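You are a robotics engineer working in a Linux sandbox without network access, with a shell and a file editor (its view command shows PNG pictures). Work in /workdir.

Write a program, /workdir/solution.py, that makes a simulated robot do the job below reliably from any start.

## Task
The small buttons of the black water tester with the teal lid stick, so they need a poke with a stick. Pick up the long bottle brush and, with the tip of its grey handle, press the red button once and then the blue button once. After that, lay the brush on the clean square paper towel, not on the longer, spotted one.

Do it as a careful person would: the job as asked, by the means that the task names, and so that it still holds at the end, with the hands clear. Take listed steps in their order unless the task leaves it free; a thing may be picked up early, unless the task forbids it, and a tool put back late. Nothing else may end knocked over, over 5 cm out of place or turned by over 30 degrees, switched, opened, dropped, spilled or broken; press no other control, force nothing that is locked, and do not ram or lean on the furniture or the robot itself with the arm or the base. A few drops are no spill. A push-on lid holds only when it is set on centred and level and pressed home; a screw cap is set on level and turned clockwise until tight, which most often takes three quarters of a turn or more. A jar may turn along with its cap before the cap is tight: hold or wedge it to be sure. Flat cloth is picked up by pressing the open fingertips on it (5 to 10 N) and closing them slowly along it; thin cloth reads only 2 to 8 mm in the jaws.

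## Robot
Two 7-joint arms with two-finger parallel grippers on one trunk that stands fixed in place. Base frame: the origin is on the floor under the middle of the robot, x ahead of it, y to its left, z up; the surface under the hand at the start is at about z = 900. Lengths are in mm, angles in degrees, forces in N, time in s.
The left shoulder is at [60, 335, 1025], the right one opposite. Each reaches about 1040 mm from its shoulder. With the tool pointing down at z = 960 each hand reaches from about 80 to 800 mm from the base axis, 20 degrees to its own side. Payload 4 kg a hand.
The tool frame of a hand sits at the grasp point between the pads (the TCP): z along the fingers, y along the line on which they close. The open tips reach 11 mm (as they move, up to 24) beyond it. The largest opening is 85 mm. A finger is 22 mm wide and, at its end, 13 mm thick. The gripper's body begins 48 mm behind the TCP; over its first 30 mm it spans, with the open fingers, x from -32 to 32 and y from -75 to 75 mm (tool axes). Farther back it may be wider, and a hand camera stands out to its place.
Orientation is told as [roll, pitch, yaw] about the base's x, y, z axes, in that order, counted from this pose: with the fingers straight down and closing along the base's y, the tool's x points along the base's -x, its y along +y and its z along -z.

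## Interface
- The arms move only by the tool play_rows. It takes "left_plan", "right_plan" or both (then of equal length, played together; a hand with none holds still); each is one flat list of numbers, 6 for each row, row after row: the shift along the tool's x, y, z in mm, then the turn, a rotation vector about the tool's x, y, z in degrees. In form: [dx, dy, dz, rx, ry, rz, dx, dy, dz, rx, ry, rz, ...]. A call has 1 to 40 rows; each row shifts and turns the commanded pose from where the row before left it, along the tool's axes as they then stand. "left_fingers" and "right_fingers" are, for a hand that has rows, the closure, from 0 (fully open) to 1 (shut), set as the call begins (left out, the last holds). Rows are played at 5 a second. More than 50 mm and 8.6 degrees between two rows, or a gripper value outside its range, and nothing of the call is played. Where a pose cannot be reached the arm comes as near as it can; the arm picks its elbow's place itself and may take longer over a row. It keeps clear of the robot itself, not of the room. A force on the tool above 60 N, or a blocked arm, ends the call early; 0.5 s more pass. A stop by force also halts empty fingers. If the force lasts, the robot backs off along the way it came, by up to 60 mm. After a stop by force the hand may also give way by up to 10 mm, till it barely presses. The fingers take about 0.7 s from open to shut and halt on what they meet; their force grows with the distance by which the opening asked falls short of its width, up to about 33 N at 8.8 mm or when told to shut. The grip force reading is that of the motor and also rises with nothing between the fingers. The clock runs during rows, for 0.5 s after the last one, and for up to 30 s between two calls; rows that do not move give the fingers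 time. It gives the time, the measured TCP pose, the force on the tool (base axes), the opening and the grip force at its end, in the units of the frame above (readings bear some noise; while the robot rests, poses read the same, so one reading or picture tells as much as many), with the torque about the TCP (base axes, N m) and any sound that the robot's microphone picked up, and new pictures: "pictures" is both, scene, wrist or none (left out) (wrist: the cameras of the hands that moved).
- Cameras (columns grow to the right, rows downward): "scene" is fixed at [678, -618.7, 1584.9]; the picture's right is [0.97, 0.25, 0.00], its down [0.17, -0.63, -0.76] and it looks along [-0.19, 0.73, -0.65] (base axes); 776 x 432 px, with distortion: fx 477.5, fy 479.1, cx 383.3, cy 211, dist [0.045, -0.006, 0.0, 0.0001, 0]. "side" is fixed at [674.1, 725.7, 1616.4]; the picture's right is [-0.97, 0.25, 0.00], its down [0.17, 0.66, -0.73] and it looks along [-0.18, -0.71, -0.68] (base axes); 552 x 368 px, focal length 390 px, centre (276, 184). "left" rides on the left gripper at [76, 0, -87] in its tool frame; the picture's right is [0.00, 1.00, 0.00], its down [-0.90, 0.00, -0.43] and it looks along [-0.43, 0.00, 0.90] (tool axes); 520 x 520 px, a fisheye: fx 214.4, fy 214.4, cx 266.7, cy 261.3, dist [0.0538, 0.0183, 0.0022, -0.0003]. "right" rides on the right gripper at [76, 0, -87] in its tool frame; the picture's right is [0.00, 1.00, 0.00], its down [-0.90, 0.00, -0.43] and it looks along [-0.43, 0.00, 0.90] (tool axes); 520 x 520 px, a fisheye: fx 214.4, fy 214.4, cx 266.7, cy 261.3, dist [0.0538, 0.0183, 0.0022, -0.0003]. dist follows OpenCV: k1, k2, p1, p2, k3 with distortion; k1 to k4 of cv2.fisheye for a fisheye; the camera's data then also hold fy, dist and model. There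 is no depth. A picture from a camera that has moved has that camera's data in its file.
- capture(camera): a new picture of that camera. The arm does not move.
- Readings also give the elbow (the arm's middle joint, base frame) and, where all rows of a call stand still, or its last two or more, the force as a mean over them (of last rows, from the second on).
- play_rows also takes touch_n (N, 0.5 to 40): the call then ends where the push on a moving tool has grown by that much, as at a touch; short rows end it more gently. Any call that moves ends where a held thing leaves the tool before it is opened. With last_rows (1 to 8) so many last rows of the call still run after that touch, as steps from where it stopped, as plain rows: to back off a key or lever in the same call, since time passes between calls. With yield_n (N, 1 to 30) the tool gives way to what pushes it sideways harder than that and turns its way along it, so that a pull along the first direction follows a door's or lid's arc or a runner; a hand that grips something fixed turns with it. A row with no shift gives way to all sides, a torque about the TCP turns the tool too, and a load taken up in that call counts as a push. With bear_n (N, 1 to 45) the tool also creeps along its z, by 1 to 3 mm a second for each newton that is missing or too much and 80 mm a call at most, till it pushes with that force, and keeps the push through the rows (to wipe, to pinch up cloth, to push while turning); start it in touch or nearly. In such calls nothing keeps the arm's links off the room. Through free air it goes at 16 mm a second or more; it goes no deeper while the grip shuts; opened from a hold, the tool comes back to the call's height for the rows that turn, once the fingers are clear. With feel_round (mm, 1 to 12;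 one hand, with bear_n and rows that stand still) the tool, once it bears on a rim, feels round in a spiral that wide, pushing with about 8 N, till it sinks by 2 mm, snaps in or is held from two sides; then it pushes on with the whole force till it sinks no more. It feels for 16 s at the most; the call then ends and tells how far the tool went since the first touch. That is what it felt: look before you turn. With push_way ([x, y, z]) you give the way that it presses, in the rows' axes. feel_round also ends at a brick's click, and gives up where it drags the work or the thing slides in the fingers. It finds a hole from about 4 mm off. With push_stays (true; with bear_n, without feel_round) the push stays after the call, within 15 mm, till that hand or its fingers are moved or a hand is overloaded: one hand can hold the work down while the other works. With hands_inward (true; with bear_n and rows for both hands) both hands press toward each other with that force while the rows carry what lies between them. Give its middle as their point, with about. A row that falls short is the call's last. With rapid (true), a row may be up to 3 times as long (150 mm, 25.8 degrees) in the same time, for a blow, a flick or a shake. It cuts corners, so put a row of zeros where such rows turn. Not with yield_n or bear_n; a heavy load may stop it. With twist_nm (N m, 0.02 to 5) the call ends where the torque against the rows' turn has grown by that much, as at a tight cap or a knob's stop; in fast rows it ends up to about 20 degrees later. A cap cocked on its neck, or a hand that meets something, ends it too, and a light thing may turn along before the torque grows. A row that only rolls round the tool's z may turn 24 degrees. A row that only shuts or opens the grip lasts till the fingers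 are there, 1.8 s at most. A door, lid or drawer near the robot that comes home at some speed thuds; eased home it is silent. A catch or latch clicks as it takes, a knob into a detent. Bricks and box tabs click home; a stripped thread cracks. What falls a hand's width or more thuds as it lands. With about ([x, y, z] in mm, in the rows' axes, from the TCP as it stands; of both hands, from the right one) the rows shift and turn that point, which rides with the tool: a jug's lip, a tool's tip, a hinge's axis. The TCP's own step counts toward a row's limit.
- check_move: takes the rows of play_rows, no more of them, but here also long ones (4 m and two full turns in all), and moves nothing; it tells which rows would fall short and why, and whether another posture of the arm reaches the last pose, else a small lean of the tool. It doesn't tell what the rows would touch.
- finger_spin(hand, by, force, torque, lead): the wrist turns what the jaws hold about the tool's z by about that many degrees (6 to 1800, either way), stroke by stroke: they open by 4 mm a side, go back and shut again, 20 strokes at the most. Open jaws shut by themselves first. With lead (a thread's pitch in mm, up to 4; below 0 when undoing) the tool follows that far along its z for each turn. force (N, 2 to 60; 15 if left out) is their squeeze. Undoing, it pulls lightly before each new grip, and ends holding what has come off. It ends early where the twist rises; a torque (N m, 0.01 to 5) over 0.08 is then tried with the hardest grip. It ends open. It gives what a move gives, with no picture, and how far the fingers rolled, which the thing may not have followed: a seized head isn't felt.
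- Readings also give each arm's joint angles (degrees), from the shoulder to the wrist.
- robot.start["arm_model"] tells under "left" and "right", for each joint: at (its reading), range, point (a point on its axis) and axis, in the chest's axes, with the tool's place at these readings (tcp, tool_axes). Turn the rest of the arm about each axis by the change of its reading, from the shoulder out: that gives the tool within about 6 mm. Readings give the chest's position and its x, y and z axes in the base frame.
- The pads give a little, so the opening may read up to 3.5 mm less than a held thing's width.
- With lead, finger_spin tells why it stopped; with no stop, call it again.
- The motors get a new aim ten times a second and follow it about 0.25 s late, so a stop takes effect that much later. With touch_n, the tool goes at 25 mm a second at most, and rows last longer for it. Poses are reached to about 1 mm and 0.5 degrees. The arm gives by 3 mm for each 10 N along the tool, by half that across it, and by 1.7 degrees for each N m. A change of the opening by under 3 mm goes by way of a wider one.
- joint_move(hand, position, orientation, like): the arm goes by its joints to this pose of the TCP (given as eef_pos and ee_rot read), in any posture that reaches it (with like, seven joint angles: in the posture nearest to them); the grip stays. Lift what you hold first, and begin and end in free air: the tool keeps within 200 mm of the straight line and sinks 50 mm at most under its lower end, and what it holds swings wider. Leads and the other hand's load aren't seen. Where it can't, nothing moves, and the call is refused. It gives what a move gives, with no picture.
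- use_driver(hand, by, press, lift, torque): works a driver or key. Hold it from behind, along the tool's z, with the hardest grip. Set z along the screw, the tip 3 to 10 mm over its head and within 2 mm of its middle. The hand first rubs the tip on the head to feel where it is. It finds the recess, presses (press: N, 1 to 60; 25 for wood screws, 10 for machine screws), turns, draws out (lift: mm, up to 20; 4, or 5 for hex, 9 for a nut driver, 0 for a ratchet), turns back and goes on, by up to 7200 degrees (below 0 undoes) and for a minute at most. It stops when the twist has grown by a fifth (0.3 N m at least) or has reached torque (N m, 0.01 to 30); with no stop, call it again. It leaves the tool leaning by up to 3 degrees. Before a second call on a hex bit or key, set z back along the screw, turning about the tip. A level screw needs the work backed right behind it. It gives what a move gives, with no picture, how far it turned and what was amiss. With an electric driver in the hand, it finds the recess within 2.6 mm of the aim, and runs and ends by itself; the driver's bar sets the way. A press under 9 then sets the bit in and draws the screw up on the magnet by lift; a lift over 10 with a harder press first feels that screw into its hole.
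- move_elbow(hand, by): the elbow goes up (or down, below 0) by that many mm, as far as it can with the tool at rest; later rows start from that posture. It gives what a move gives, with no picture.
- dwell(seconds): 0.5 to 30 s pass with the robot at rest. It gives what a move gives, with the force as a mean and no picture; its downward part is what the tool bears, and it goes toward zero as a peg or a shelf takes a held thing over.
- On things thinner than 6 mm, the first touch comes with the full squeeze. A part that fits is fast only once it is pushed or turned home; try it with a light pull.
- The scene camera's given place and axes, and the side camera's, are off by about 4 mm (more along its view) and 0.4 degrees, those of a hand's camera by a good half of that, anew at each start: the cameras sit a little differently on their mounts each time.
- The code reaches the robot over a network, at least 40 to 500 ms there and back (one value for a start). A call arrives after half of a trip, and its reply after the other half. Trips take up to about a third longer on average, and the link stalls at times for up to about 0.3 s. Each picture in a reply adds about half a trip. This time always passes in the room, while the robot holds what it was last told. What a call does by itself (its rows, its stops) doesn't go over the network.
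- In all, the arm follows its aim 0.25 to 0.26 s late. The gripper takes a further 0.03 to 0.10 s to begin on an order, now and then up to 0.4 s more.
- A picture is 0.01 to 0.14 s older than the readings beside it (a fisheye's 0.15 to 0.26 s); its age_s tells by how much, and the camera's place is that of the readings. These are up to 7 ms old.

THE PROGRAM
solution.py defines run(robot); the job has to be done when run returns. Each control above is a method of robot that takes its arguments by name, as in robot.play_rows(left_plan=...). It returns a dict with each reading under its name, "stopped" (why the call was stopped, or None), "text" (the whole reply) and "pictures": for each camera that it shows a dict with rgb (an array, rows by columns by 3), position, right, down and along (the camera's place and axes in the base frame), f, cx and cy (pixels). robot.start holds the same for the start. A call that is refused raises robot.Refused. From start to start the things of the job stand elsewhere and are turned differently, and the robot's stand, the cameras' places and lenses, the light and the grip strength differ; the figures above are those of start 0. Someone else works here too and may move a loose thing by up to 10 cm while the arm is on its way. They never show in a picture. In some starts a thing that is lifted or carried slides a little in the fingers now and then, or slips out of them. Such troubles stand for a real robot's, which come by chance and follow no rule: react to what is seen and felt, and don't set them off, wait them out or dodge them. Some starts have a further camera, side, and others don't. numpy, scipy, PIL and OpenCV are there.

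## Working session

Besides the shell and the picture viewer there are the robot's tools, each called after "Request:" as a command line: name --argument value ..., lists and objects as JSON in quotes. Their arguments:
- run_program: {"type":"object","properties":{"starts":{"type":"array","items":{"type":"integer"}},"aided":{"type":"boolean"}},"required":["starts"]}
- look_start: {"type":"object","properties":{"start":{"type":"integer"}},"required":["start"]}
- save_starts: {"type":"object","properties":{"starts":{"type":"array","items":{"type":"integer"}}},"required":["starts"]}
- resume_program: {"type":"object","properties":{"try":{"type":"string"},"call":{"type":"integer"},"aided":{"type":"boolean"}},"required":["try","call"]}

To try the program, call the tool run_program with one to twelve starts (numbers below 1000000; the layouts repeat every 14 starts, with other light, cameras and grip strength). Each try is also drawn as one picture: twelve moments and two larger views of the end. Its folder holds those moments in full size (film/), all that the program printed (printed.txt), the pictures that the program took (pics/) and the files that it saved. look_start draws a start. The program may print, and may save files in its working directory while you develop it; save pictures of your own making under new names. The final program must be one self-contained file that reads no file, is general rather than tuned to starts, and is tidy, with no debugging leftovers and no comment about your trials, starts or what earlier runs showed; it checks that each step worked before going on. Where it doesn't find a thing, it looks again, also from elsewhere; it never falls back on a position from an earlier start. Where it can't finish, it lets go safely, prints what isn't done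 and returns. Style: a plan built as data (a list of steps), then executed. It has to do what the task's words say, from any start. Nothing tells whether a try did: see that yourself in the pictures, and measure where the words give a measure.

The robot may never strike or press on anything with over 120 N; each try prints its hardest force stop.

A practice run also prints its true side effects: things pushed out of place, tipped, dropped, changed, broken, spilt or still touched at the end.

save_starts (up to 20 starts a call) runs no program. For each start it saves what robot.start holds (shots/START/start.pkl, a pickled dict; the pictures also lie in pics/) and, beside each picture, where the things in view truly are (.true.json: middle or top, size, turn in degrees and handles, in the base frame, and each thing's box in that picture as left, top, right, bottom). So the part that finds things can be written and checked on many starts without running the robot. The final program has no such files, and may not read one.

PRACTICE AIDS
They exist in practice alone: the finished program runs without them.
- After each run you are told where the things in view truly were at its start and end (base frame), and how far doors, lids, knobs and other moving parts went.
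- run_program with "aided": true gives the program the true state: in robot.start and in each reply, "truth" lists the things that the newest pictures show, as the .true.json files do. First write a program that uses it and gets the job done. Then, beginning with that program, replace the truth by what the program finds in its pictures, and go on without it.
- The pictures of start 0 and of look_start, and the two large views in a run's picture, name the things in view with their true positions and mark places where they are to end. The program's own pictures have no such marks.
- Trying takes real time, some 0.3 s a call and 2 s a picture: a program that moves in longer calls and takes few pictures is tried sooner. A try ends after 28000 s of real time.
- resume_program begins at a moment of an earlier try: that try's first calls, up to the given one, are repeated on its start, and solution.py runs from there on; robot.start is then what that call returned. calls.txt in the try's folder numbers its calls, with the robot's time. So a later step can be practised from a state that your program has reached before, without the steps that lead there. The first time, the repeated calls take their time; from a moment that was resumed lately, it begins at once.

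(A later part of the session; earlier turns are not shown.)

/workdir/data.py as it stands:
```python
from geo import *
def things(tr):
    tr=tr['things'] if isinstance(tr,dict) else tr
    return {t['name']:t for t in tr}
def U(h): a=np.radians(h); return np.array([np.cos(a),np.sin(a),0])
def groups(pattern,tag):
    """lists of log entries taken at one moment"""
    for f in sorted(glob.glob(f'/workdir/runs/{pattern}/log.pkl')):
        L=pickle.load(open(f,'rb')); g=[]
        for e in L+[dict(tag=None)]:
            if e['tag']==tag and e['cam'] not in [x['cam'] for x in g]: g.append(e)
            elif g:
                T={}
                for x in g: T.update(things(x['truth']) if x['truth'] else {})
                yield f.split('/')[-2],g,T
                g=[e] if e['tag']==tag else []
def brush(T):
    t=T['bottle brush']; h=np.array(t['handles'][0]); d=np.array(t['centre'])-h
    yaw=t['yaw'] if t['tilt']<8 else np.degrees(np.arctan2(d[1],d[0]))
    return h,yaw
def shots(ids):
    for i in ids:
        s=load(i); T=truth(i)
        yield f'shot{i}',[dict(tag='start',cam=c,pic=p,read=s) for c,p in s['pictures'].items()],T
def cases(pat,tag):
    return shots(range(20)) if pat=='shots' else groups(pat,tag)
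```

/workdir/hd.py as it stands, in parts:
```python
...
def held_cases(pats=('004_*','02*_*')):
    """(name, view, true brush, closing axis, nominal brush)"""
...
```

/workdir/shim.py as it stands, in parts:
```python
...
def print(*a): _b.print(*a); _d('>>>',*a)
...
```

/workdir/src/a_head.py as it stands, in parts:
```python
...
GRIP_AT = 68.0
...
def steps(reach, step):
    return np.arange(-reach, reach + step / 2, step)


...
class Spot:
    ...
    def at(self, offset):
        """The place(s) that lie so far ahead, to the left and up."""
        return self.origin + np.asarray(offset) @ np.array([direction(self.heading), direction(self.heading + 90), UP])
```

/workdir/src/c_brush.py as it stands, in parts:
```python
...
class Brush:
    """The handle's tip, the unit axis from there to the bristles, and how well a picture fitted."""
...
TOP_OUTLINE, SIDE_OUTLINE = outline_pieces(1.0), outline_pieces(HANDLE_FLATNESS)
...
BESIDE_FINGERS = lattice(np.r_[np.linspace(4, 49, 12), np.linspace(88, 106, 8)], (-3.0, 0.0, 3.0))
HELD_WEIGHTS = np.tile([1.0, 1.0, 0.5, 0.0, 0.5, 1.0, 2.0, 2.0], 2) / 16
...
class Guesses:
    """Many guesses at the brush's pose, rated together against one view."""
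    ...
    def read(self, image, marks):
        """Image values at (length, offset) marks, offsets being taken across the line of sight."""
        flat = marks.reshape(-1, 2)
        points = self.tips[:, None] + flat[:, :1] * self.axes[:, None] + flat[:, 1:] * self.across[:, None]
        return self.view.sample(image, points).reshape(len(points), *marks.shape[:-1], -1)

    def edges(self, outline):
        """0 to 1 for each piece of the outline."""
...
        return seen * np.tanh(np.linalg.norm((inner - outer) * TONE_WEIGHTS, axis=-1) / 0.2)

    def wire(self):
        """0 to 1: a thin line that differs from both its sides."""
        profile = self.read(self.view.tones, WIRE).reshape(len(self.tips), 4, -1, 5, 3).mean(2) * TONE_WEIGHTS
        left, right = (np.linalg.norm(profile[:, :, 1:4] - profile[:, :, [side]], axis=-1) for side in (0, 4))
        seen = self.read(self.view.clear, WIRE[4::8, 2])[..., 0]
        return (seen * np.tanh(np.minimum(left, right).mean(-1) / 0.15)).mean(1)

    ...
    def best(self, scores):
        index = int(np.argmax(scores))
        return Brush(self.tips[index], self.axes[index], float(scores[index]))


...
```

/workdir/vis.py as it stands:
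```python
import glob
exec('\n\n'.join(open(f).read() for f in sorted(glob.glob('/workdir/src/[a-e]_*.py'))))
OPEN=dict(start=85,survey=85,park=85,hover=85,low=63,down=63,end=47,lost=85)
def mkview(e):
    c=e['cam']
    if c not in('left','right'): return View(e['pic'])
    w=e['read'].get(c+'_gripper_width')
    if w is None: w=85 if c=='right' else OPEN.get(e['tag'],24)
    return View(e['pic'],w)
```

```bash
cd /workdir; for s in 28 31 22; do echo == $s; grep -E "press|fit_held|find_tester" runs/023_start$s/dev.txt | cut -c1-175 | sed 's/F=.*w=/w=/'; done; grep -h fit_held runs/023_*/dev.txt | awk '{if ($0 ~ /ERR/) print}' | grep -E "ERR \[[- 0-9.]*\] [3-9]\."
```

```text
== 28
    #7 find_tester score 0.00 at [828.8 102.3 969. ] hd 1.0 ERR [-1.2 -2.7  0. ] (7.4s)
    #11 find_tester score 0.00 at [829.2 105.3 969. ] hd -0.6 ERR [-0.8  0.3  0. ] (0.1s)
[69.1] press.aim play_ l n=8 p=[ 816  106 1070] w=24.3 q=[   1   40  -31   89  130   28 -120] e=[ 329  327 1350]  
    #12 fit_held score 0.90 tip [826.9 104.8 998.7] hd -40 shift [-2.1  0.4 -0.5] 0.5 ERR [-2.2 -0.5  0.7] 1.1 (1.6s)
[72.2] press.aim play_ l n=2 p=[ 817  108 1045] w=24.3 q=[   0   43  -33   91  138   31 -126] e=[ 346  337 1333]  
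    #13 fit_held score 0.83 tip [829.1 105.1 973.6] hd 102 shift [ 0.  -0.  -0.5] 0.0 ERR [-2.5 -0.7  0.6] 1.2 (0.6s)
[75.7] press play_ l n=5 p=[ 817  110 1073] w=24.3 q=[   0   40  -32   89  133   28 -122] e=[ 326  337 1348] click 
[77.7] press.aim play_ l n=3 p=[ 817  152 1070] w=24.3 q=[  -6   40  -34   92  140   26 -126] e=[ 324  366 1349]  
    #15 fit_held score 0.88 tip [831.  148.7 998.3] hd 154 shift [ 1.9 -0.3  0. ] 0.8 ERR [-0.6 -1.1  0.3] 1.2 (0.7s)
[79.9] press.aim play_ l n=2 p=[ 817  150 1046] w=24.3 q=[  -6   42  -35   93  142   29 -127] e=[ 337  370 1340]  
    #16 fit_held score 0.84 tip [828.3 147.6 976.4] hd -17 shift [-1.4  0.3  2. ] 0.8 ERR [-1.8 -0.7  2.4] 1.3 (0.5s)
[82.7] press.aim play_ l n=2 p=[ 817  150 1044] w=24.3 q=[  -7   43  -36   94  143   30 -128] e=[ 337  369 1339]  
    #17 fit_held score 0.88 tip [830.1 148.  972.4] hd -151 shift [ 1.1 -0.2 -2. ] 0.5 ERR [-1.5 -1.2  0.4] 1.2 (0.5s)
[85.4] press play_ l n=5 p=[ 818  149 1073] w=24.3 q=[  -5   39  -33   91  138   26 -125] e=[ 323  361 1349] click 
>>> Done: both buttons are pressed and the brush lies on the clean towel.
== 31
    #7 find_tester score 0.00 at [826.9  52.5 969. ] hd 0.2 ERR [-3.1 -2.5  0. ] (4.8s)
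    #11 find_tester score 0.00 at [829.2  54.5 969. ] hd -0.6 ERR [-0.8 -0.5  0. ] (0.1s)
[72.0] press.aim play_ l n=8 p=[ 816   59 1079] w=24.1 q=[ 48  42  41  86  26 -11 -52] e=[ 253  122 1337]  
    #12 fit_held score 0.91 tip [ 830.6   55.7 1001.9] hd 128 shift [ 0.5 -0.1  3.5] 0.0 ERR [-0.6 -0.6 -2.1] 0.5 (1.0s)
[75.2] press.aim play_ l n=3 p=[ 815   57 1052] w=24.1 q=[ 50  45  43  88  23 -14 -51] e=[ 259  108 1319]  
    #13 fit_held score 0.88 tip [828.2  54.8 976.5] hd -22 shift [-0.3  0.   2. ] 0.3 ERR [-0.4 -0.9  0.5] 0.6 (2.2s)
[79.5] press.aim play_ l n=2 p=[ 815   57 1049] w=24.1 q=[ 50  46  44  88  22 -15 -51] e=[ 258  100 1315]  
    #14 fit_held score 0.86 tip [830.6  54.6 973.2] hd -163 shift [ 0.8 -0.1 -1. ] 0.3 ERR [ 0.5  0.2 -0.8] 0.4 (0.6s)
[82.7] press play_ l n=5 p=[ 816   57 1078] w=24.1 q=[ 49  42  41  87  24 -11 -50] e=[ 256  119 1334] click 
[85.0] press.aim play_ l n=3 p=[ 814  101 1076] w=24.1 q=[ 44  40  40  90  29 -15 -52] e=[ 259  146 1346]  
    #16 fit_held score 0.91 tip [829.6  97.5 999.3] hd 109 shift [ 0.5 -0.1  0. ] 0.0 ERR [ 1.  -0.7 -0.7] 0.7 (1.1s)
[88.3] press.aim play_ l n=3 p=[ 815  101 1050] w=24.1 q=[ 45  42  41  92  27 -19 -51] e=[ 268  132 1334]  
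    #17 fit_held score 0.85 tip [828.8  98.6 973.6] hd -11 shift [-1.3  0.2 -0.5] 0.2 ERR [ 0.2 -0.2 -0.4] 0.8 (0.7s)
[91.6] press play_ l n=5 p=[ 815  101 1078] w=24.1 q=[ 44  39  39  90  32 -15 -53] e=[ 260  147 1350] click 
>>> Done: both buttons are pressed and the brush lies on the clean towel.
== 22
    #7 find_tester score 0.00 at [877.6 105.8 969. ] hd 0.6 ERR [-2.4  0.8 -0. ] (8.0s)
    #11 find_tester score 0.00 at [877.9 103.8 969. ] hd -0.6 ERR [-2.1 -1.2  0. ] (0.2s)
[57.9] press.aim play_ l n=8 p=[ 864  108 1065] w=24.0 q=[ 37  45  35  81  36 -13 -58] e=[ 302  155 1322]  
    #12 fit_held score 0.92 tip [875.6 105.5 990.1] hd 6 shift [-2.3  0.4 -7.5] 0.3 ERR [-1.4 -0.3  0. ] 0.9 (1.5s)
[60.6] press.aim play_ l n=2 p=[ 866  106 1074] w=24.0 q=[ 35  44  32  80  38 -12 -58] e=[ 302  165 1327]  
    #13 fit_held score 0.94 tip [877.1 104.  998.6] hd -3 shift [-0.5  0.1 -1. ] 0.0 ERR [-2.  -0.8 -0.5] 0.9 (0.6s)
[62.4] press.aim play_ l n=2 p=[ 867  105 1049] w=24.0 q=[ 39  47  39  82  35 -16 -60] e=[ 308  137 1307]  
    #14 fit_held score 0.89 tip [877.6 103.2 974.3] hd -17 shift [-0.3  0.1  1. ] 0.2 ERR [-2.9 -0.6  0.3] 1.1 (0.7s)
[64.9] press play_ l n=5 p=[ 866  105 1077] w=24.0 q=[ 37  44  34  80  39 -12 -60] e=[ 300  161 1327] click 
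[66.4] press.aim play_ l n=3 p=[ 867  150 1073] w=24.0 q=[ 32  42  32  83  41 -17 -58] e=[ 306  187 1333]  
    #16 fit_held score 0.90 tip [879.  147.3 998.6] hd -138 shift [ 1.3 -0.2  0.5] 0.3 ERR [-1.6 -0.5  0.6] 1.0 (0.6s)
[68.2] press.aim play_ l n=2 p=[ 867  149 1049] w=24.0 q=[ 35  46  38  84  37 -20 -59] e=[ 311  161 1315]  
    #17 fit_held score 0.83 tip [878.9 146.6 973.1] hd -38 shift [-0.3  0.1 -1.5] 0.2 ERR [-1.3 -1.6 -0.9] 1.2 (0.5s)
[70.5] press play_ l n=5 p=[ 868  150 1078] w=24.0 q=[ 32  42  32  82  43 -15 -60] e=[ 303  184 1337] click 
>>> Done: both buttons are pressed and the brush lies on the clean towel.
    #19 fit_held score 0.88 tip [829.1  55.3 997.7] hd 3 shift [-2.9  0.5 -2. ] 1.2 ERR [1.8 3.8 0.4] 4.4 (0.7s)
    #20 fit_held score 0.86 tip [831.   53.8 972.9] hd -171 shift [ 0.  0. -1.] 0.0 ERR [ 2.3  4.8 -1.3] 5.1 (0.6s)
    #22 fit_held score 0.85 tip [831.3  97.2 999. ] hd -156 shift [ 0.3 -0.1  1. ] 0.2 ERR [ 2.1  3.7 -0.2] 4.9 (0.5s)
    #23 fit_held score 0.84 tip [828.9  97.2 972.4] hd -24 shift [-1.4  0.3 -2. ] 0.8 ERR [ 0.6  3.8 -1.8] 4.6 (0.6s)
```

View /workdir/runs/025_start22/film.png

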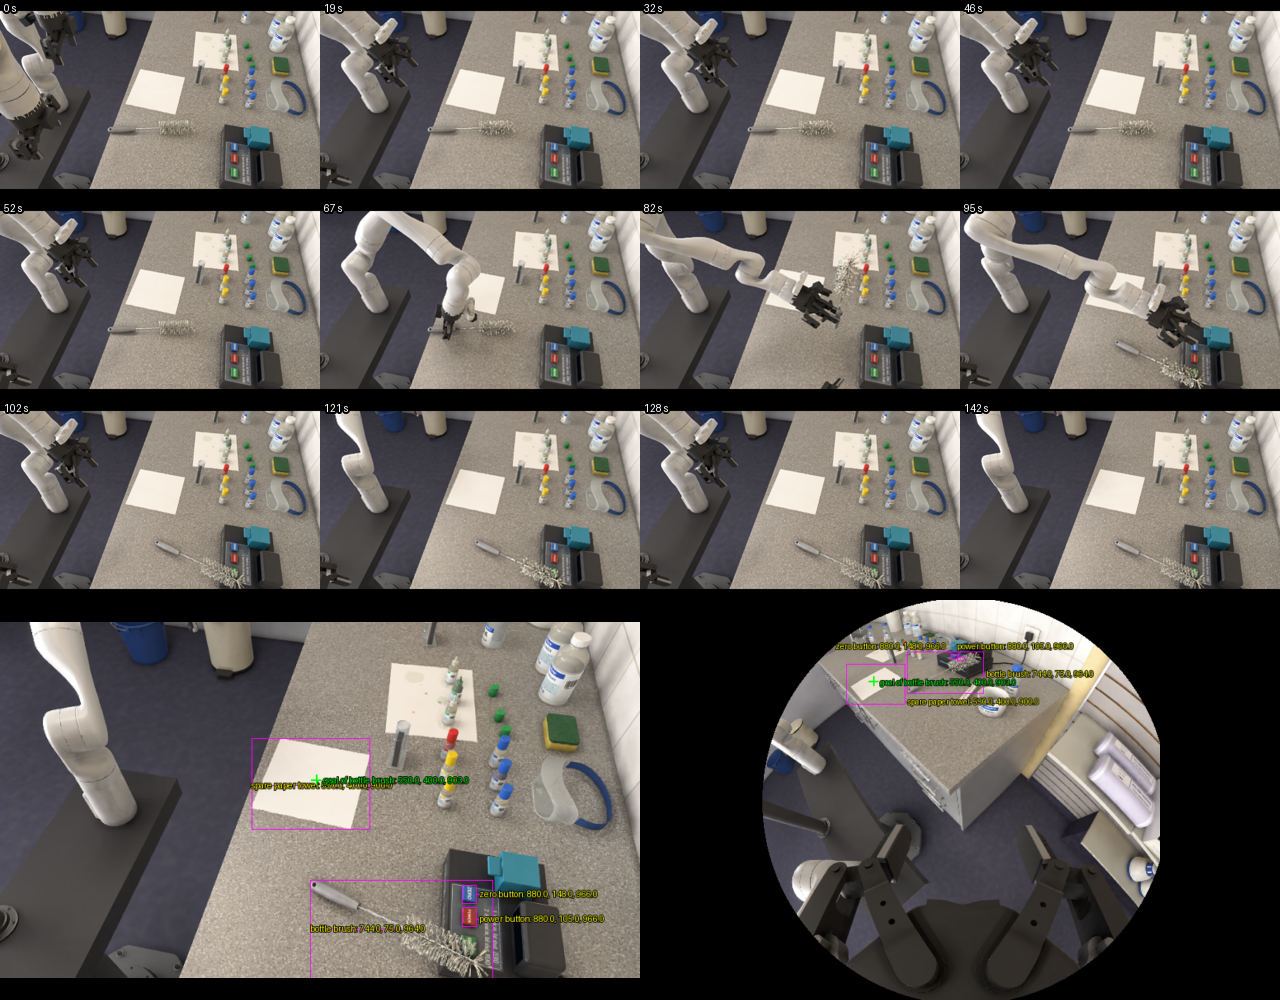

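```bash
cd /workdir; cat runs/025_start22/calls.txt | tr '\n' ';'; ls runs/025_start22/pics | tr '\n' ' '; ls runs/025_start22/film; grep -B3 "slipped" runs/023_*/dev.txt runs/020*/dev.txt | cut -c1-220
```

```text
1 8.4 s joint_move;2 9.4 s play_rows;3 19.4 s joint_move;4 20.4 s play_rows;5 20.5 s capture;6 20.6 s capture;7 20.8 s capture;8 21.0 s capture;9 31.8 s play_rows;10 31.9 s check_move;11 34.2 s play_rows;12 34.4 s capture;13 36.5 s play_rows;14 36.6 s capture;15 39.8 s play_rows;16 39.9 s capture;17 42.5 s play_rows;18 43.6 s play_rows;19 46.1 s joint_move;20 47.1 s play_rows;21 51.0 s joint_move;22 52.0 s play_rows;23 52.1 s capture;24 52.3 s capture;25 52.5 s capture;26 52.6 s capture;27 59.7 s play_rows;28 59.8 s check_move;29 62.0 s play_rows;30 62.1 s capture;31 64.0 s play_rows;32 64.2 s capture;33 67.3 s play_rows;34 67.4 s capture;35 69.9 s play_rows;36 71.3 s play_rows;37 73.7 s play_rows;38 77.3 s play_rows;39 81.5 s play_rows;40 81.6 s capture;41 84.0 s play_rows;42 86.0 s play_rows;43 87.4 s play_rows;44 88.6 s play_rows;45 95.0 s joint_move;46 96.0 s play_rows;47 100.6 s joint_move;48 101.6 s play_rows;49 101.7 s capture;50 101.9 s capture;51 102.1 s capture;52 102.2 s capture;53 112.2 s play_rows;54 115.0 s play_rows;55 116.0 s play_rows;56 117.0 s play_rows;57 121.1 s joint_move;58 122.1 s play_rows;59 126.7 s joint_move;60 127.7 s play_rows;61 127.8 s capture;62 128.0 s capture;63 128.2 s capture;64 128.3 s capture;65 137.2 s play_rows;66 139.9 s play_rows;67 140.9 s play_rows;68 141.9 s play_rows;69 142.0 s capture;000_left.json 000_left.png 000_right.json 000_right.png 000_scene.json 000_scene.png 000_side.json 000_side.png 007_left.json 007_left.png 008_right.json 008_right.png 009_scene.json 009_scene.png 010_side.json 010_side.png 015_left.json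 015_left.png 017_left.json 017_left.png 020_left.json 020_left.png 029_left.json 029_left.png 030_right.json 030_right.png 031_scene.json 031_scene.png 032_side.json 032_side.png 037_left.json 037_left.png 039_left.json 039_left.png 042_left.json 042_left.png 050_right.json 050_right.png 062_left.json 062_left.png 063_right.json 063_right.png 064_scene.json 064_scene.png 065_side.json 065_side.png 077_left.json 077_left.png 078_right.json 078_right.png 079_scene.json 079_scene.png 080_side.json 080_side.png 086_right.json 086_right.png 00_0s.png
01_19s.png
02_32s.png
03_46s.png
04_52s.png
05_67s.png
06_82s.png
07_95s.png
08_102s.png
09_121s.png
10_128s.png
11_142s.png
runs/023_start21/dev.txt-[45.6] take_brush.pick_up play_ l n=5 p=[633 119 928] F=[0.6, -0.6, -0.4] w=24.2 q=[ 12  37 -18  80  20  50 153] e=[ 306  285 1360]  
runs/023_start21/dev.txt-[47.0] take_brush.pick_up play_ l n=4 p=[634 119 958] F=[-0.7, 0.3, -0.7] w=24.2 q=[ 11  36 -19  78  19  54 154] e=[ 298  288 1370]  
runs/023_start21/dev.txt-[49.0] take_brush play_ l n=20 p=[ 641   61 1040] F=[0.3, -1.4, 0.5] w=0.0 q=[ 23  40 -14  53  19  78 134] e=[ 308  230 1347]  stopped in row 8 (left hand): the held thing left the tool; the comm
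runs/023_start21/dev.txt:>>> Setback: the brush slipped out of the fingers.
```

```bash
cd /workdir; export OMP_NUM_THREADS=1; cat > t23.py <<'E'
from hd import *
import sys
def fit2(view, brush, closing_axis):
    out=[]
    for k,grid in enumerate(((steps(12.0, 3.0), steps(6, 1.5), steps(10.0, 2.0)),(steps(5.0, 0.5), steps(2.5, 0.5), steps(2., 0.5)))):
        along, aside, turned = (part.reshape(-1, 1) for part in np.meshgrid(*grid))
        across = np.cross(closing_axis, brush.axis)
        axes = np.cos(np.radians(turned)) * brush.axis + np.sin(np.radians(turned)) * across
        G = Guesses(view, brush.at(GRIP_AT) + along * brush.axis + aside * across - GRIP_AT * axes, axes)
        s = G.read(view.grey, BESIDE_FINGERS).mean((1, 2, 3)) * (0.75 * G.edges(SIDE_OUTLINE) @ HELD_WEIGHTS + 0.25 * G.wire())
        brush=G.best(s)
    for T in(1e-4,.005,.01,.02):
        w=np.exp((s-s.max())/T); out.append(w@G.tips/w.sum())
    return np.array(out)
rng=np.random.default_rng(0); E={}
for n,v,b,y in held_cases(('023_*',)):
    if 'start21' in n: continue
    a=np.radians(rng.uniform(-3,3)); ac=np.cross(y,b.axis); ax=np.cos(a)*b.axis+np.sin(a)*ac
    p=Brush(b.at(GRIP_AT)+rng.uniform(-3,3)*b.axis+rng.uniform(-2,2)*ac-GRIP_AT*ax,ax)
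    d=fit2(v,p,y)-b.tip; E.setdefault(n.split('#')[0],[]).append(np.c_[d@b.axis,d@ac])
A=np.concatenate([np.array(e) for e in E.values()]); W=np.concatenate([np.array(e)-np.mean(e,0) for e in E.values()])
print(A.mean(0).round(2).tolist(),A.std(0).round(2).tolist(),W.std(0).round(2).tolist(),sep='\n')
E
time python t23.py
```

```text
[[0.07, 1.03], [0.08, 0.93], [0.06, 0.93], [0.05, 0.95]]
[[0.95, 1.13], [0.88, 0.93], [0.84, 0.85], [0.77, 0.78]]
[[0.72, 0.86], [0.61, 0.63], [0.56, 0.55], [0.51, 0.48]]
real	0m20.815s
user	0m16.045s
sys	0m4.673s
```

```bash
cd /workdir && ls && wc -l src/* && cat build.py && cat src/a_head.py src/b_view.py
```

```text
a.txt
b.txt
build.py
crutch.py
data.py
e1.py
e10.py
e11.py
e12.py
e13.py
e14.py
e2.py
e3.py
e4.py
e5.py
e6.py
e7.py
e8.py
e9.py
e9h.py
geo.py
hd.py
kin.py
lib0.py
m0.png
m1.png
m2.png
mont.py
pics
r2.py
runs
sheet.py
shim.py
shots
solution.py
src
start0
t1.py
t10.py
t11.py
t12.py
t13.py
t14.py
t15.py
t16.py
t17.py
t18.py
t19.py
t2.py
t20.py
t21.py
t22.py
t23.py
t3.py
t4.py
t5.py
t6.py
t7.py
t8.py
t9.py
tab.py
v.py
vis.py
x1.py
x2.py
z.png
z.py
z2.png
  111 src/a_head.py
  150 src/b_view.py
  172 src/c_brush.py
   67 src/d_things.py
  157 src/f_arm.py
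  234 src/g_job.py
  891 total
import sys,glob
s='\n\n\n'.join(open(f).read().strip('\n') for f in sorted(glob.glob('/workdir/src/*.py')))+'\n'
for extra in sys.argv[1:]: s+='\n\n'+open(extra).read()
open('/workdir/solution.py','w').write(s); compile(s,'solution.py','exec')
"""Press the water tester's red and blue buttons with the bottle brush, then lay it on the clean towel.

The left hand holds the brush by its handle, with the hand camera on the bristles' side. The
right hand serves as a movable camera, and fetches the brush where the left cannot reach it.
Lengths are in mm, angles in degrees, forces in N; places are in the base frame.
"""
from collections.abc import Callable
from contextlib import suppress
from dataclasses import dataclass, replace
from functools import cached_property
from itertools import product

import cv2
import numpy as np
from scipy import ndimage
from scipy.spatial.transform import Rotation

UP = np.array([0.0, 0.0, 1.0])
COUNTER_Z = 900.0
WORK_AREA = ((240.0, 1000.0), (-480.0, 720.0))

# The brush, measured along its axis from the tip of the handle.
HANDLE_PROFILE = ((0, 3, 8, 15, 35, 55, 82, 110), (0, 6.5, 9.7, 11.2, 12, 12, 10.6, 7.5))
HANDLE_FLATNESS = 0.91
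HANDLE_LENGTH = 110.0
WIRE_END = 200.0
BRUSH_LENGTH = 330.0
BRISTLE_RADIUS = 30.0
GRIP_AT = 68.0
REST_TIP_HEIGHT = 8.7
REST_SLOPE = 4.8

# The tester and the towel.
BUTTON_HEIGHT = 69.0
BUTTON_MIDDLE = 2.5
RED_TO_BLUE = 43.0
RED_TO_GREEN = 50.0
RED_TO_LID = (76.0, 83.0, 42.0)
RED_TO_DISPLAY = 78.0
TOWEL_SIDE = 220.0

# The robot.
SHOULDER = (60.0, 335.0, 1025.0)
SHOULDER_TO_WRIST = 695.0
WRIST_TO_TCP = 309.5
FULL_OPENING = 85.0
RELEASE_OPENING = 47.0
STRIP_END = (11.0, 47.4, -26.5)
GRIP_DEPTH = 13.2
HOVER = 130.0
CARRY_Z = 1040.0
CLEAR_Z = 1110.0
ATTEMPTS = 12


class Setback(Exception):
    """A step did not work; it may do so after a fresh look and a fresh grip."""


def unit(vector):
    return vector / np.linalg.norm(vector, axis=-1, keepdims=True)


def wrap(angle):
    return (angle + 180.0) % 360.0 - 180.0


def direction(heading, slope=0.0):
    """Unit vector(s) with this compass heading that rise by slope."""
    heading, slope = np.broadcast_arrays(np.radians(heading), np.radians(slope))
    return np.stack([np.cos(heading) * np.cos(slope), np.sin(heading) * np.cos(slope), np.sin(slope)], -1)


def heading_of(vector):
    return float(np.degrees(np.arctan2(vector[1], vector[0])))


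def ramp(value, zero, one):
    return np.clip((value - zero) / (one - zero), 0.0, 1.0)


def steps(reach, step):
    return np.arange(-reach, reach + step / 2, step)


def plane(area, z, step):
    """Grid of points at height z; rows run along x, columns along y."""
    x, y = np.meshgrid(np.arange(*area[0], step), np.arange(*area[1], step), indexing="ij")
    return np.stack([x, y, np.full_like(x, z)], -1)


def around(point, reach):
    return (point[0] - reach, point[0] + reach), (point[1] - reach, point[1] + reach)


def peak(score, places):
    """The place with the highest score, and that score."""
    cell = np.unravel_index(np.argmax(score), score.shape)
    return places[cell], float(score[cell])


@dataclass
class Spot:
    """A level frame of reference: the top of the red button, or the middle of the towel."""
    origin: np.ndarray
    heading: float
    score: float = 0.0

    def at(self, offset):
        """The place(s) that lie so far ahead, to the left and up."""
        return self.origin + np.asarray(offset) @ np.array([direction(self.heading), direction(self.heading + 90), UP])
# ---------------------------------------------------------------- pictures

def blur(image, sigma):
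    return cv2.GaussianBlur(image, (0, 0), sigma)


def gradient_spread(image, sigma):
    """Strength of the local gradients along their weakest and their strongest direction."""
    dx, dy = (cv2.Sobel(image, cv2.CV_32F, *order) / 8 for order in ((1, 0), (0, 1)))
    xx, xy, yy = (blur(part, sigma) for part in (dx * dx, dx * dy, dy * dy))
    mean, swing = (xx + yy) / 2, np.hypot((xx - yy) / 2, xy)
    return np.sqrt(np.maximum(mean - swing, 0.0)), np.sqrt(mean + swing)


class View:
    """One picture with its camera. For a hand camera, opening tells where the fingers hide it."""

    CAMERA_IN_TOOL = np.array([76.0, 0.0, -87.0])
    CAMERA_AXES_IN_TOOL = np.array([[0.0, 1.0, 0.0], [-0.903, 0.0, -0.429], [-0.429, 0.0, 0.903]])

    def __init__(self, picture, opening=None, mount_offset=(0.0, 0.0, 0.0)):
        self.rgb = np.ascontiguousarray(picture["rgb"], np.uint8)
        self.axes = np.array([picture[name] for name in ("right", "down", "along")], float)
        self.tool_axes = self.axes.T @ self.CAMERA_AXES_IN_TOOL
        self.position = picture["position"] + self.tool_axes @ mount_offset
        self.focal = np.array([picture["f"], picture.get("fy", picture["f"])], float)
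        self.centre = np.array([picture["cx"], picture["cy"]], float)
        self.fisheye = picture.get("model") == "fisheye"
        self.dist = np.array(picture.get("dist", np.zeros(5)), float)
        self.opening = opening

    def _bend(self, radius):
        """Lens model: distance from the picture's centre for an angle (fisheye) or its tangent."""
        k, square = self.dist, radius * radius
        terms = k[:4] if self.fisheye else (k[0], k[1], k[4])
        return radius * np.polyval([*terms[::-1], 1.0], square)

    def project(self, points):
        local = (np.asarray(points) - self.position) @ self.axes.T
        off_axis = np.hypot(local[..., 0], local[..., 1]) + 1e-9
        angle = np.arctan2(off_axis, local[..., 2])
        radius = self._bend(np.minimum(angle, 1.6) if self.fisheye else np.tan(np.minimum(angle, 1.1)))
        return self.centre + self.focal * local[..., :2] * (radius / off_axis)[..., None]

    def _local_rays(self, pixels):
        offset = (np.asarray(pixels, float) - self.centre) / self.focal
        radius = np.linalg.norm(offset, axis=-1, keepdims=True) + 1e-9
        table = np.linspace(0.0, 1.7, 400)
        angle = np.interp(radius, self._bend(table), table if self.fisheye else np.arctan(table))
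        return np.concatenate([offset / radius * np.sin(angle), np.cos(angle)], -1)

    def rays(self, pixels):
        return self._local_rays(pixels) @ self.axes

    def on_level(self, pixels, z):
        rays = self.rays(pixels)
        return self.position + rays * (z - self.position[2]) / np.minimum(rays[..., 2:], -1e-3)

    def pixel_size(self, point):
        return float(np.linalg.norm(point - self.position) / self.focal[0])

    def sample(self, image, points):
        """Values of an image of this view at a two-dimensional array of points; 0 outside it."""
        pixels = self.project(points).astype(np.float32)
        return cv2.remap(image, pixels[..., 0], pixels[..., 1], cv2.INTER_LINEAR)

    @cached_property
    def clear(self):
        """1 where the picture shows the room rather than the lens rim or the camera's own hand."""
        clear = np.ones(self.rgb.shape[:2], bool)
        if self.opening is not None:
            rows, columns = np.indices(clear.shape)
            rays = self._local_rays(np.stack([columns, rows], -1)) @ self.CAMERA_AXES_IN_TOOL
            reach = rays / np.maximum(-rays[..., :1], 1e-3)
            near, far = (self.CAMERA_IN_TOOL + reach * (self.CAMERA_IN_TOOL[0] - x) for x in (12.0, -12.0))
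            beside = (np.abs(far[..., 1]) > self.opening / 2 - 2.0) & (np.abs(near[..., 1]) < 80.0)
            fingers = beside & (near[..., 2] < 22.0 - 1.2 * (np.abs(near[..., 1]) - self.opening / 2 - 18.0).clip(0))
            lens = np.hypot(columns - self.centre[0], rows - self.centre[1]) < 0.49 * len(clear)
            clear = lens & ~fingers & (near[..., 2] > -46.0)
        return clear.astype(np.float32)

    @cached_property
    def tones(self):
        """Log brightness, blueness and greenness; their differences do not depend on the light."""
        red, green, blue = cv2.split(np.log(self.rgb.astype(np.float32) + 8.0))
        return cv2.merge([(red + green + blue) / 3, blue - red, green - (red + blue) / 2])

    @cached_property
    def speckle(self):
        """Log strength of the texture that runs all ways; straight edges and shading have none."""
        return np.log(gradient_spread(self.tones[..., 0], 1.3)[0] + 0.001)

    @cached_property
    def contrast(self):
        """Brightness, blueness, greenness and speckle of each pixel against the counter near it."""
        cues = np.dstack([blur(self.tones, 1.0), self.speckle])
        points = plane(((380.0, 850.0), (-250.0, 500.0)), COUNTER_Z, 10.0)
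        seen = self.sample(cues, points)[self.sample(self.clear, points) > 0.99]
        usual = np.median(seen if len(seen) else cues.reshape(-1, 4), axis=0)
        weight = (np.abs(cues - usual) < (0.35, 0.1, 0.05, 0.8)).all(-1) * self.clear
        total, share = (cv2.blur(cv2.blur(part, (45, 45)), (45, 45))
                        for part in ((cues - usual) * weight[..., None], weight))
        return cues - usual - total / (share[..., None] + 0.01)

    @cached_property
    def grey(self):
        """0 to 1: neither coloured, black nor white."""
        bright, blue, green, _ = cv2.split(self.contrast)
        return (ramp(bright, -1.0, -0.7) * ramp(bright, 0.5, 0.3)
                * ramp(np.abs(blue - 0.08), 0.3, 0.15) * ramp(np.abs(green), 0.1, 0.05)).astype(np.float32)

    @cached_property
    def handle_like(self):
        """0 to 1: smooth, about as bright as the counter and a little bluer."""
        bright, blue, green, speckle = cv2.split(self.contrast)
        grey = (ramp(bright, -0.9, -0.65) * ramp(bright, 0.36, 0.24)
                * ramp(blue, 0.3, 0.22) * ramp(np.abs(green), 0.09, 0.06))
        bluer, smoother = ramp(blue, 0.005, 0.04), ramp(speckle, -0.15, -0.7)
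        return (self.clear * grey * (bluer + smoother + 2 * bluer * smoother) / 4).astype(np.float32)

    @cached_property
    def bare(self):
        """0 to 1: looks like the counter, a soft shadow on it or white paper."""
        bright, blue, green, _ = cv2.split(blur(self.contrast, 1.0))
        colourless = ramp(np.abs(blue), 0.1, 0.05) + ramp(bright, 0.15, 0.3) * ramp(np.abs(blue), 0.22, 0.15)
        return (self.clear * ramp(bright, -0.6, -0.35) * np.minimum(colourless, 1.0)
                * ramp(np.abs(green), 0.06, 0.035)).astype(np.float32)

    @cached_property
    def paper(self):
        """0 to 1: white, even in a shadow, and smooth."""
        bright, blue, green, speckle = cv2.split(self.contrast)
        white = ramp(bright, -0.1, 0.08) * ramp(np.abs(blue), 0.25, 0.18) * ramp(np.abs(green), 0.08, 0.05)
        return (self.clear * white * ramp(speckle, -0.3, -0.9)).astype(np.float32)


def mount_offset(view):
    """How far a hand camera sits from its nominal place, told by the light strips on the open fingers."""
    strip = blur(np.pad(np.ones((48, 20), np.float32), ((0, 12), (10, 10))), 2.0)
    ends = []
    for side in (-1, 1):
        y, z = np.meshgrid(side * STRIP_END[1] + steps(14.0, 0.25), STRIP_END[2] + np.arange(22.0, -13.0, -0.25))
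        from_camera = np.dstack([np.full_like(y, STRIP_END[0]), y, z]) - view.CAMERA_IN_TOOL
        image = view.sample(view.tones, view.position + from_camera @ view.tool_axes.T)[..., 0]
        end, match = peak(cv2.matchTemplate(image, strip, cv2.TM_CCOEFF_NORMED), from_camera[48:, 20:])
        if match < 0.8:
            return np.zeros(3)
        ends.append(end)
    scale = 2 * STRIP_END[1] / (ends[1][1] - ends[0][1])
    return (STRIP_END[0], 0.0, STRIP_END[2]) - scale * np.mean(ends, 0) - view.CAMERA_IN_TOOL
```

```bash
cd /workdir && cat src/c_brush.py src/d_things.py
```

```text
# ---------------------------------------------------------------- finding the brush

@dataclass
class Brush:
    """The handle's tip, the unit axis from there to the bristles, and how well a picture fitted."""
    tip: np.ndarray
    axis: np.ndarray
    score: float = 0.0

    def at(self, length):
        return self.tip + length * self.axis

    @property
    def heading(self):
        return heading_of(self.axis)

    @property
    def middle(self):
        return self.at(BRUSH_LENGTH / 2)


def lying(point, length, heading):
    """A brush at rest on the counter with the part at this length over the point."""
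    axis = direction(heading, REST_SLOPE)
    tip = point - length * axis
    return Brush(np.array([tip[0], tip[1], COUNTER_Z + REST_TIP_HEIGHT]), axis)


def outline_pieces(flatness):
    """Short pieces of the handle's outline as (length, offset) points, just inside and outside."""
    inner, outer = [], []
    for side in (-1, 1):
        for start in np.arange(12.0, 100.0, 16.0):
            length = np.linspace(start + 1, start + 15, 6)
            radius = flatness * np.interp(length, *HANDLE_PROFILE)
            inner.append(np.c_[length, side * (radius - 1.8)])
            outer.append(np.c_[length, side * (radius + 1.8)])
        angle = np.radians(np.linspace(8, 65, 6))
        rim = np.c_[-np.cos(angle), side * flatness * np.sin(angle)]
        inner.append((10.0, 0.0) + 8.0 * rim)
        outer.append((10.0, 0.0) + 12.0 * rim)
        offset = side * flatness * np.linspace(3.5, 6.5, 6)
        inner.append(np.c_[np.full(6, HANDLE_LENGTH - 3), offset])
        outer.append(np.c_[np.full(6, HANDLE_LENGTH + 3), offset])
    return np.array([inner, outer])


def lattice(lengths, offsets):
    return np.stack(np.meshgrid(lengths, offsets, indexing="ij"), -1)


TOP_OUTLINE, SIDE_OUTLINE = outline_pieces(1.0), outline_pieces(HANDLE_FLATNESS)
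WIRE = lattice(np.linspace(HANDLE_LENGTH + 6, WIRE_END - 4, 32), (-6.0, -1.3, 0.0, 1.3, 6.0))
CORE = lattice(np.linspace(18, 100, 12), (-5.0, 0.0, 5.0))
FLANKS = lattice(np.linspace(18, 100, 12), (-21.0, -16.0, 16.0, 21.0))
BESIDE_FINGERS = lattice(np.r_[np.linspace(4, 49, 12), np.linspace(88, 106, 8)], (-3.0, 0.0, 3.0))
HELD_WEIGHTS = np.tile([1.0, 1.0, 0.5, 0.0, 0.5, 1.0, 2.0, 2.0], 2) / 16
TONE_WEIGHTS = np.array([1.0, 2.0, 2.0], np.float32)


class Guesses:
    """Many guesses at the brush's pose, rated together against one view."""

    def __init__(self, view, tips, axes):
        self.view, self.tips, self.axes = view, tips, axes
        self.across = unit(np.cross(axes, tips - view.position))

    def read(self, image, marks):
        """Image values at (length, offset) marks, offsets being taken across the line of sight."""
        flat = marks.reshape(-1, 2)
        points = self.tips[:, None] + flat[:, :1] * self.axes[:, None] + flat[:, 1:] * self.across[:, None]
        return self.view.sample(image, points).reshape(len(points), *marks.shape[:-1], -1)

    def edges(self, outline):
        """0 to 1 for each piece of the outline."""
        inner, outer = np.moveaxis(self.read(self.view.tones, outline).mean(3), 1, 0)
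        seen = self.read(self.view.clear, outline[1, :, 3])[..., 0]
        return seen * np.tanh(np.linalg.norm((inner - outer) * TONE_WEIGHTS, axis=-1) / 0.2)

    def wire(self):
        """0 to 1: a thin line that differs from both its sides."""
        profile = self.read(self.view.tones, WIRE).reshape(len(self.tips), 4, -1, 5, 3).mean(2) * TONE_WEIGHTS
        left, right = (np.linalg.norm(profile[:, :, 1:4] - profile[:, :, [side]], axis=-1) for side in (0, 4))
        seen = self.read(self.view.clear, WIRE[4::8, 2])[..., 0]
        return (seen * np.tanh(np.minimum(left, right).mean(-1) / 0.15)).mean(1)

    def body(self):
        """Up to 1: handle-like inside the outline and not beside it."""
        core, flanks = (self.read(self.view.handle_like, marks).mean((1, 2, 3)) for marks in (CORE, FLANKS))
        return core - flanks

    def best(self, scores):
        index = int(np.argmax(scores))
        return Brush(self.tips[index], self.axes[index], float(scores[index]))


def fit_lying(view, brush):
    """The best fitting pose on the counter near a guess."""
    for grid in ((steps(40.0, 4.0), steps(15.0, 3.0), steps(8.0, 2.0)),
                 (steps(3.0, 1.0), steps(2.0, 1.0), steps(1.5, 0.5))):
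        along, aside, turned = (part.ravel() for part in np.meshgrid(*grid))
        axes = direction(brush.heading + turned, REST_SLOPE)
        grips = (brush.at(GRIP_AT) + along[:, None] * direction(brush.heading)
                 + aside[:, None] * direction(brush.heading + 90))
        guesses = Guesses(view, grips - GRIP_AT * axes, axes)
        brush = guesses.best(0.45 * guesses.body() + 0.35 * guesses.edges(TOP_OUTLINE).mean(1) + 0.2 * guesses.wire())
    return brush


def fit_held(view, brush, closing_axis):
    """The best fitting pose near a guess, for a brush that can only slide and turn between the pads."""
    for grid in ((steps(24.0, 3.0), steps(10.5, 1.5), steps(18.0, 2.0)),
                 (steps(3.0, 0.5), steps(1.5, 0.5), steps(1.5, 0.25))):
        along, aside, turned = (part.reshape(-1, 1) for part in np.meshgrid(*grid))
        across = np.cross(closing_axis, brush.axis)
        axes = np.cos(np.radians(turned)) * brush.axis + np.sin(np.radians(turned)) * across
        guesses = Guesses(view, brush.at(GRIP_AT) + along * brush.axis + aside * across - GRIP_AT * axes, axes)
        grey = guesses.read(view.grey, BESIDE_FINGERS).mean((1, 2, 3))
        brush = guesses.best(grey * (0.75 * guesses.edges(SIDE_OUTLINE) @ HELD_WEIGHTS + 0.25 * guesses.wire()))
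    return brush


def bristle_map(view, area):
    """0 to 1 on a 2 mm grid: colourless, and coarser than the counter in all directions."""
    points = plane(area, COUNTER_Z + BRISTLE_RADIUS, 2.0)
    seen = view.sample(view.clear, points) > 0.99
    weakest, strongest = gradient_spread(blur(view.sample(view.tones, points)[..., 0], 1.1), 3.0)
    coarse = np.log(weakest + 0.0005)
    filled = np.where(seen, coarse, np.median(coarse[seen]) if seen.any() else 0.0)
    usual = cv2.resize(ndimage.percentile_filter(filled[::6, ::6], 40, 15), coarse.shape[::-1])
    bright, blue, green, _ = cv2.split(np.abs(blur(view.sample(view.contrast, points), 2.5)))
    colourless = ramp(bright, 0.55, 0.4) * ramp(blue, 0.1, 0.06) * ramp(green, 0.05, 0.03)
    return seen * colourless * ramp(coarse - usual, 0.2, 0.7) * ramp(weakest / (strongest + 1e-6), 0.3, 0.5)


def merged_maps(views, area):
    """How handle-like, bristle-like and bare the area looks from above, on a 4 mm grid."""
    low, high = (plane(area, COUNTER_Z + height, 4.0) for height in (13.0, BRISTLE_RADIUS))
    totals = sum(np.dstack([view.sample(view.handle_like, low), bristle_map(view, area)[::2, ::2],
                            view.sample(view.bare, low)]) for view in views)
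    counts = sum(np.dstack([view.sample(view.clear, points) for points in (low, high, low)]) for view in views)
    return (totals / np.maximum(counts, 1.0)).astype(np.float32)


def band_mean(image, first, last, inner, outer):
    """For a handle's tip at each cell of a 4 mm grid: the mean between two lengths and two offsets."""
    offset = np.abs(steps(40.0, 4.0))[None]
    across = (offset >= inner) & (offset <= outer)
    bands = cv2.blur(cv2.filter2D(image, -1, across / across.sum()), (1, (last - first) // 4))
    return np.roll(bands, -((first + last) // 8), axis=0)


def turned_maps(maps, area, headings):
    """For each heading: places on a 4 mm grid whose rows run that way, and the maps' values there."""
    corner, size = np.min(area, 1), np.ptp(area, 1)
    grid = plane(around((0.0, 0.0), np.linalg.norm(size) / 2), 0.0, 4.0)
    for heading in headings:
        places = Spot(np.append(corner + size / 2, COUNTER_Z), heading).at(grid)
        cells = ((places[..., :2] - corner) / 4.0).astype(np.float32)
        yield heading, places, cv2.remap(maps, cells[..., 1], cells[..., 0], cv2.INTER_LINEAR)


def spot_brush(views, area=WORK_AREA):
    """The pose with most of a handle, on bare ground, and of bristles in line with it."""
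    found = []
    for heading, tips, maps in turned_maps(merged_maps(views, area), area, np.arange(-180.0, 180.0, 5.0)):
        handle, bristles, bare = cv2.split(maps)
        bar = (band_mean(handle, 10, 100, 0, 6) - 1.5 * band_mean(handle, 10, 100, 18, 30)).clip(0)
        tuft = (band_mean(bristles, 205, 315, 0, 22) - band_mean(bristles, 120, 190, 0, 22) / 2).clip(0)
        tip, score = peak((bar + 0.3 * tuft + 3 * bar * tuft) * band_mean(bare, 0, 180, 18, 38) ** 2, tips)
        found.append(replace(lying(tip, 0.0, heading), score=score))
    return max(found, key=lambda brush: brush.score)


# ---------------------------------------------------------------- finding the tester and the towel

def colour_shares(view, points):
    """How red, blue, green and teal these points look, each from 0 to 1."""
    _, blue, green, _ = cv2.split(view.sample(view.contrast, points))
    return view.sample(view.clear, points) * np.array([ramp(blue, -0.1, -0.3) * ramp(green, -0.06, -0.16),
                                                       ramp(blue, 0.35, 0.55) * ramp(green, 0.14, 0.08),
                                                       ramp(green, 0.08, 0.22) * ramp(blue, 0.55, 0.4),
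                                                       ramp(green, 0.06, 0.13) * ramp(blue, 0.35, 0.5)])


def button_sized_blobs(share, points):
    """Middles of the patches of one colour on a 1 mm grid."""
    mask = cv2.morphologyEx(np.uint8(share > 0.5), cv2.MORPH_CLOSE, np.ones((5, 5), np.uint8))
    mask = cv2.morphologyEx(mask, cv2.MORPH_OPEN, np.ones((11, 11), np.uint8))
    hulls = [cv2.moments(cv2.convexHull(outline))
             for outline in cv2.findContours(mask, cv2.RETR_EXTERNAL, cv2.CHAIN_APPROX_SIMPLE)[0]]
    return [points[round(hull["m01"] / hull["m00"]), round(hull["m10"] / hull["m00"])]
            for hull in hulls if 250.0 < hull["m00"] < 1600.0]


def button_rows(view, area):
    """Places where a blue, a red and a green button stand in a row, spaced as on the tester."""
    points = plane(area, COUNTER_Z + BUTTON_HEIGHT - BUTTON_MIDDLE, 1.0)
    for blobs in product(*(button_sized_blobs(share, points) for share in colour_shares(view, points)[:3])):
        heading = heading_of(blobs[1] - blobs[2]) - 90
        reds = np.array(blobs) - np.outer((0.0, RED_TO_BLUE, -RED_TO_GREEN), direction(heading + 90))
        if np.linalg.norm(reds - reds.mean(0), axis=1).max() < 4.0:
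            yield Spot(reds.mean(0) + BUTTON_MIDDLE * UP, heading, view.pixel_size(reds[0]) ** -2)


def find_tester(views, area=WORK_AREA):
    """The row of buttons with a teal lid behind it, as the mean over the views; None if unseen."""
    lid = plane(around(RED_TO_LID, 24.0), RED_TO_LID[2], 4.0)
    rows = [row for view in views for row in button_rows(view, area)
            if any(colour_shares(other, row.at(lid))[3].mean() > 0.25 for other in views)]
    if not rows:
        return None
    best = max(rows, key=lambda row: row.score)
    rows = [row for row in rows if np.linalg.norm(row.origin - best.origin) < 30.0]
    weights = [row.score for row in rows]
    return Spot(np.average([row.origin for row in rows], 0, weights),
                heading_of(np.average([direction(row.heading) for row in rows], 0, weights)))


def display_text(view, tester):
    """Where the tester's display is lit, on a 1 mm grid."""
    aside, height = np.meshgrid(np.arange(-66.0, 22.0), np.arange(2.0, 30.0))
    bright, blue, _, _ = cv2.split(view.sample(view.contrast, tester.at(np.dstack([0 * aside + RED_TO_DISPLAY, aside, height]))))
    return (bright > -0.2) & (blue > 0.2)


def find_towel(views, area=WORK_AREA):
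    """The square of unspotted paper that ends on all four sides; None if unseen."""
    points = plane(area, COUNTER_Z, 4.0)
    seen = sum(view.sample(view.clear, points) for view in views)
    paper = sum(view.sample(view.paper, points) for view in views) / np.maximum(seen, 1.0)
    side, found = round(TOWEL_SIDE / 4), []
    for heading, places, share in turned_maps(paper, area, steps(45.0, 3.0)):
        margins = [np.roll(cv2.blur(share, size), way * (side // 2 + 5), axis)
                   for axis, size in enumerate(((side, 7), (7, side))) for way in (-1, 1)]
        middle, score = peak(cv2.blur(share, (side, side)) - np.max(margins, 0), places)
        found.append(Spot(middle, heading, score))
    towel = max(found, key=lambda spot: spot.score)
    return towel if towel.score > 0.6 else None
```

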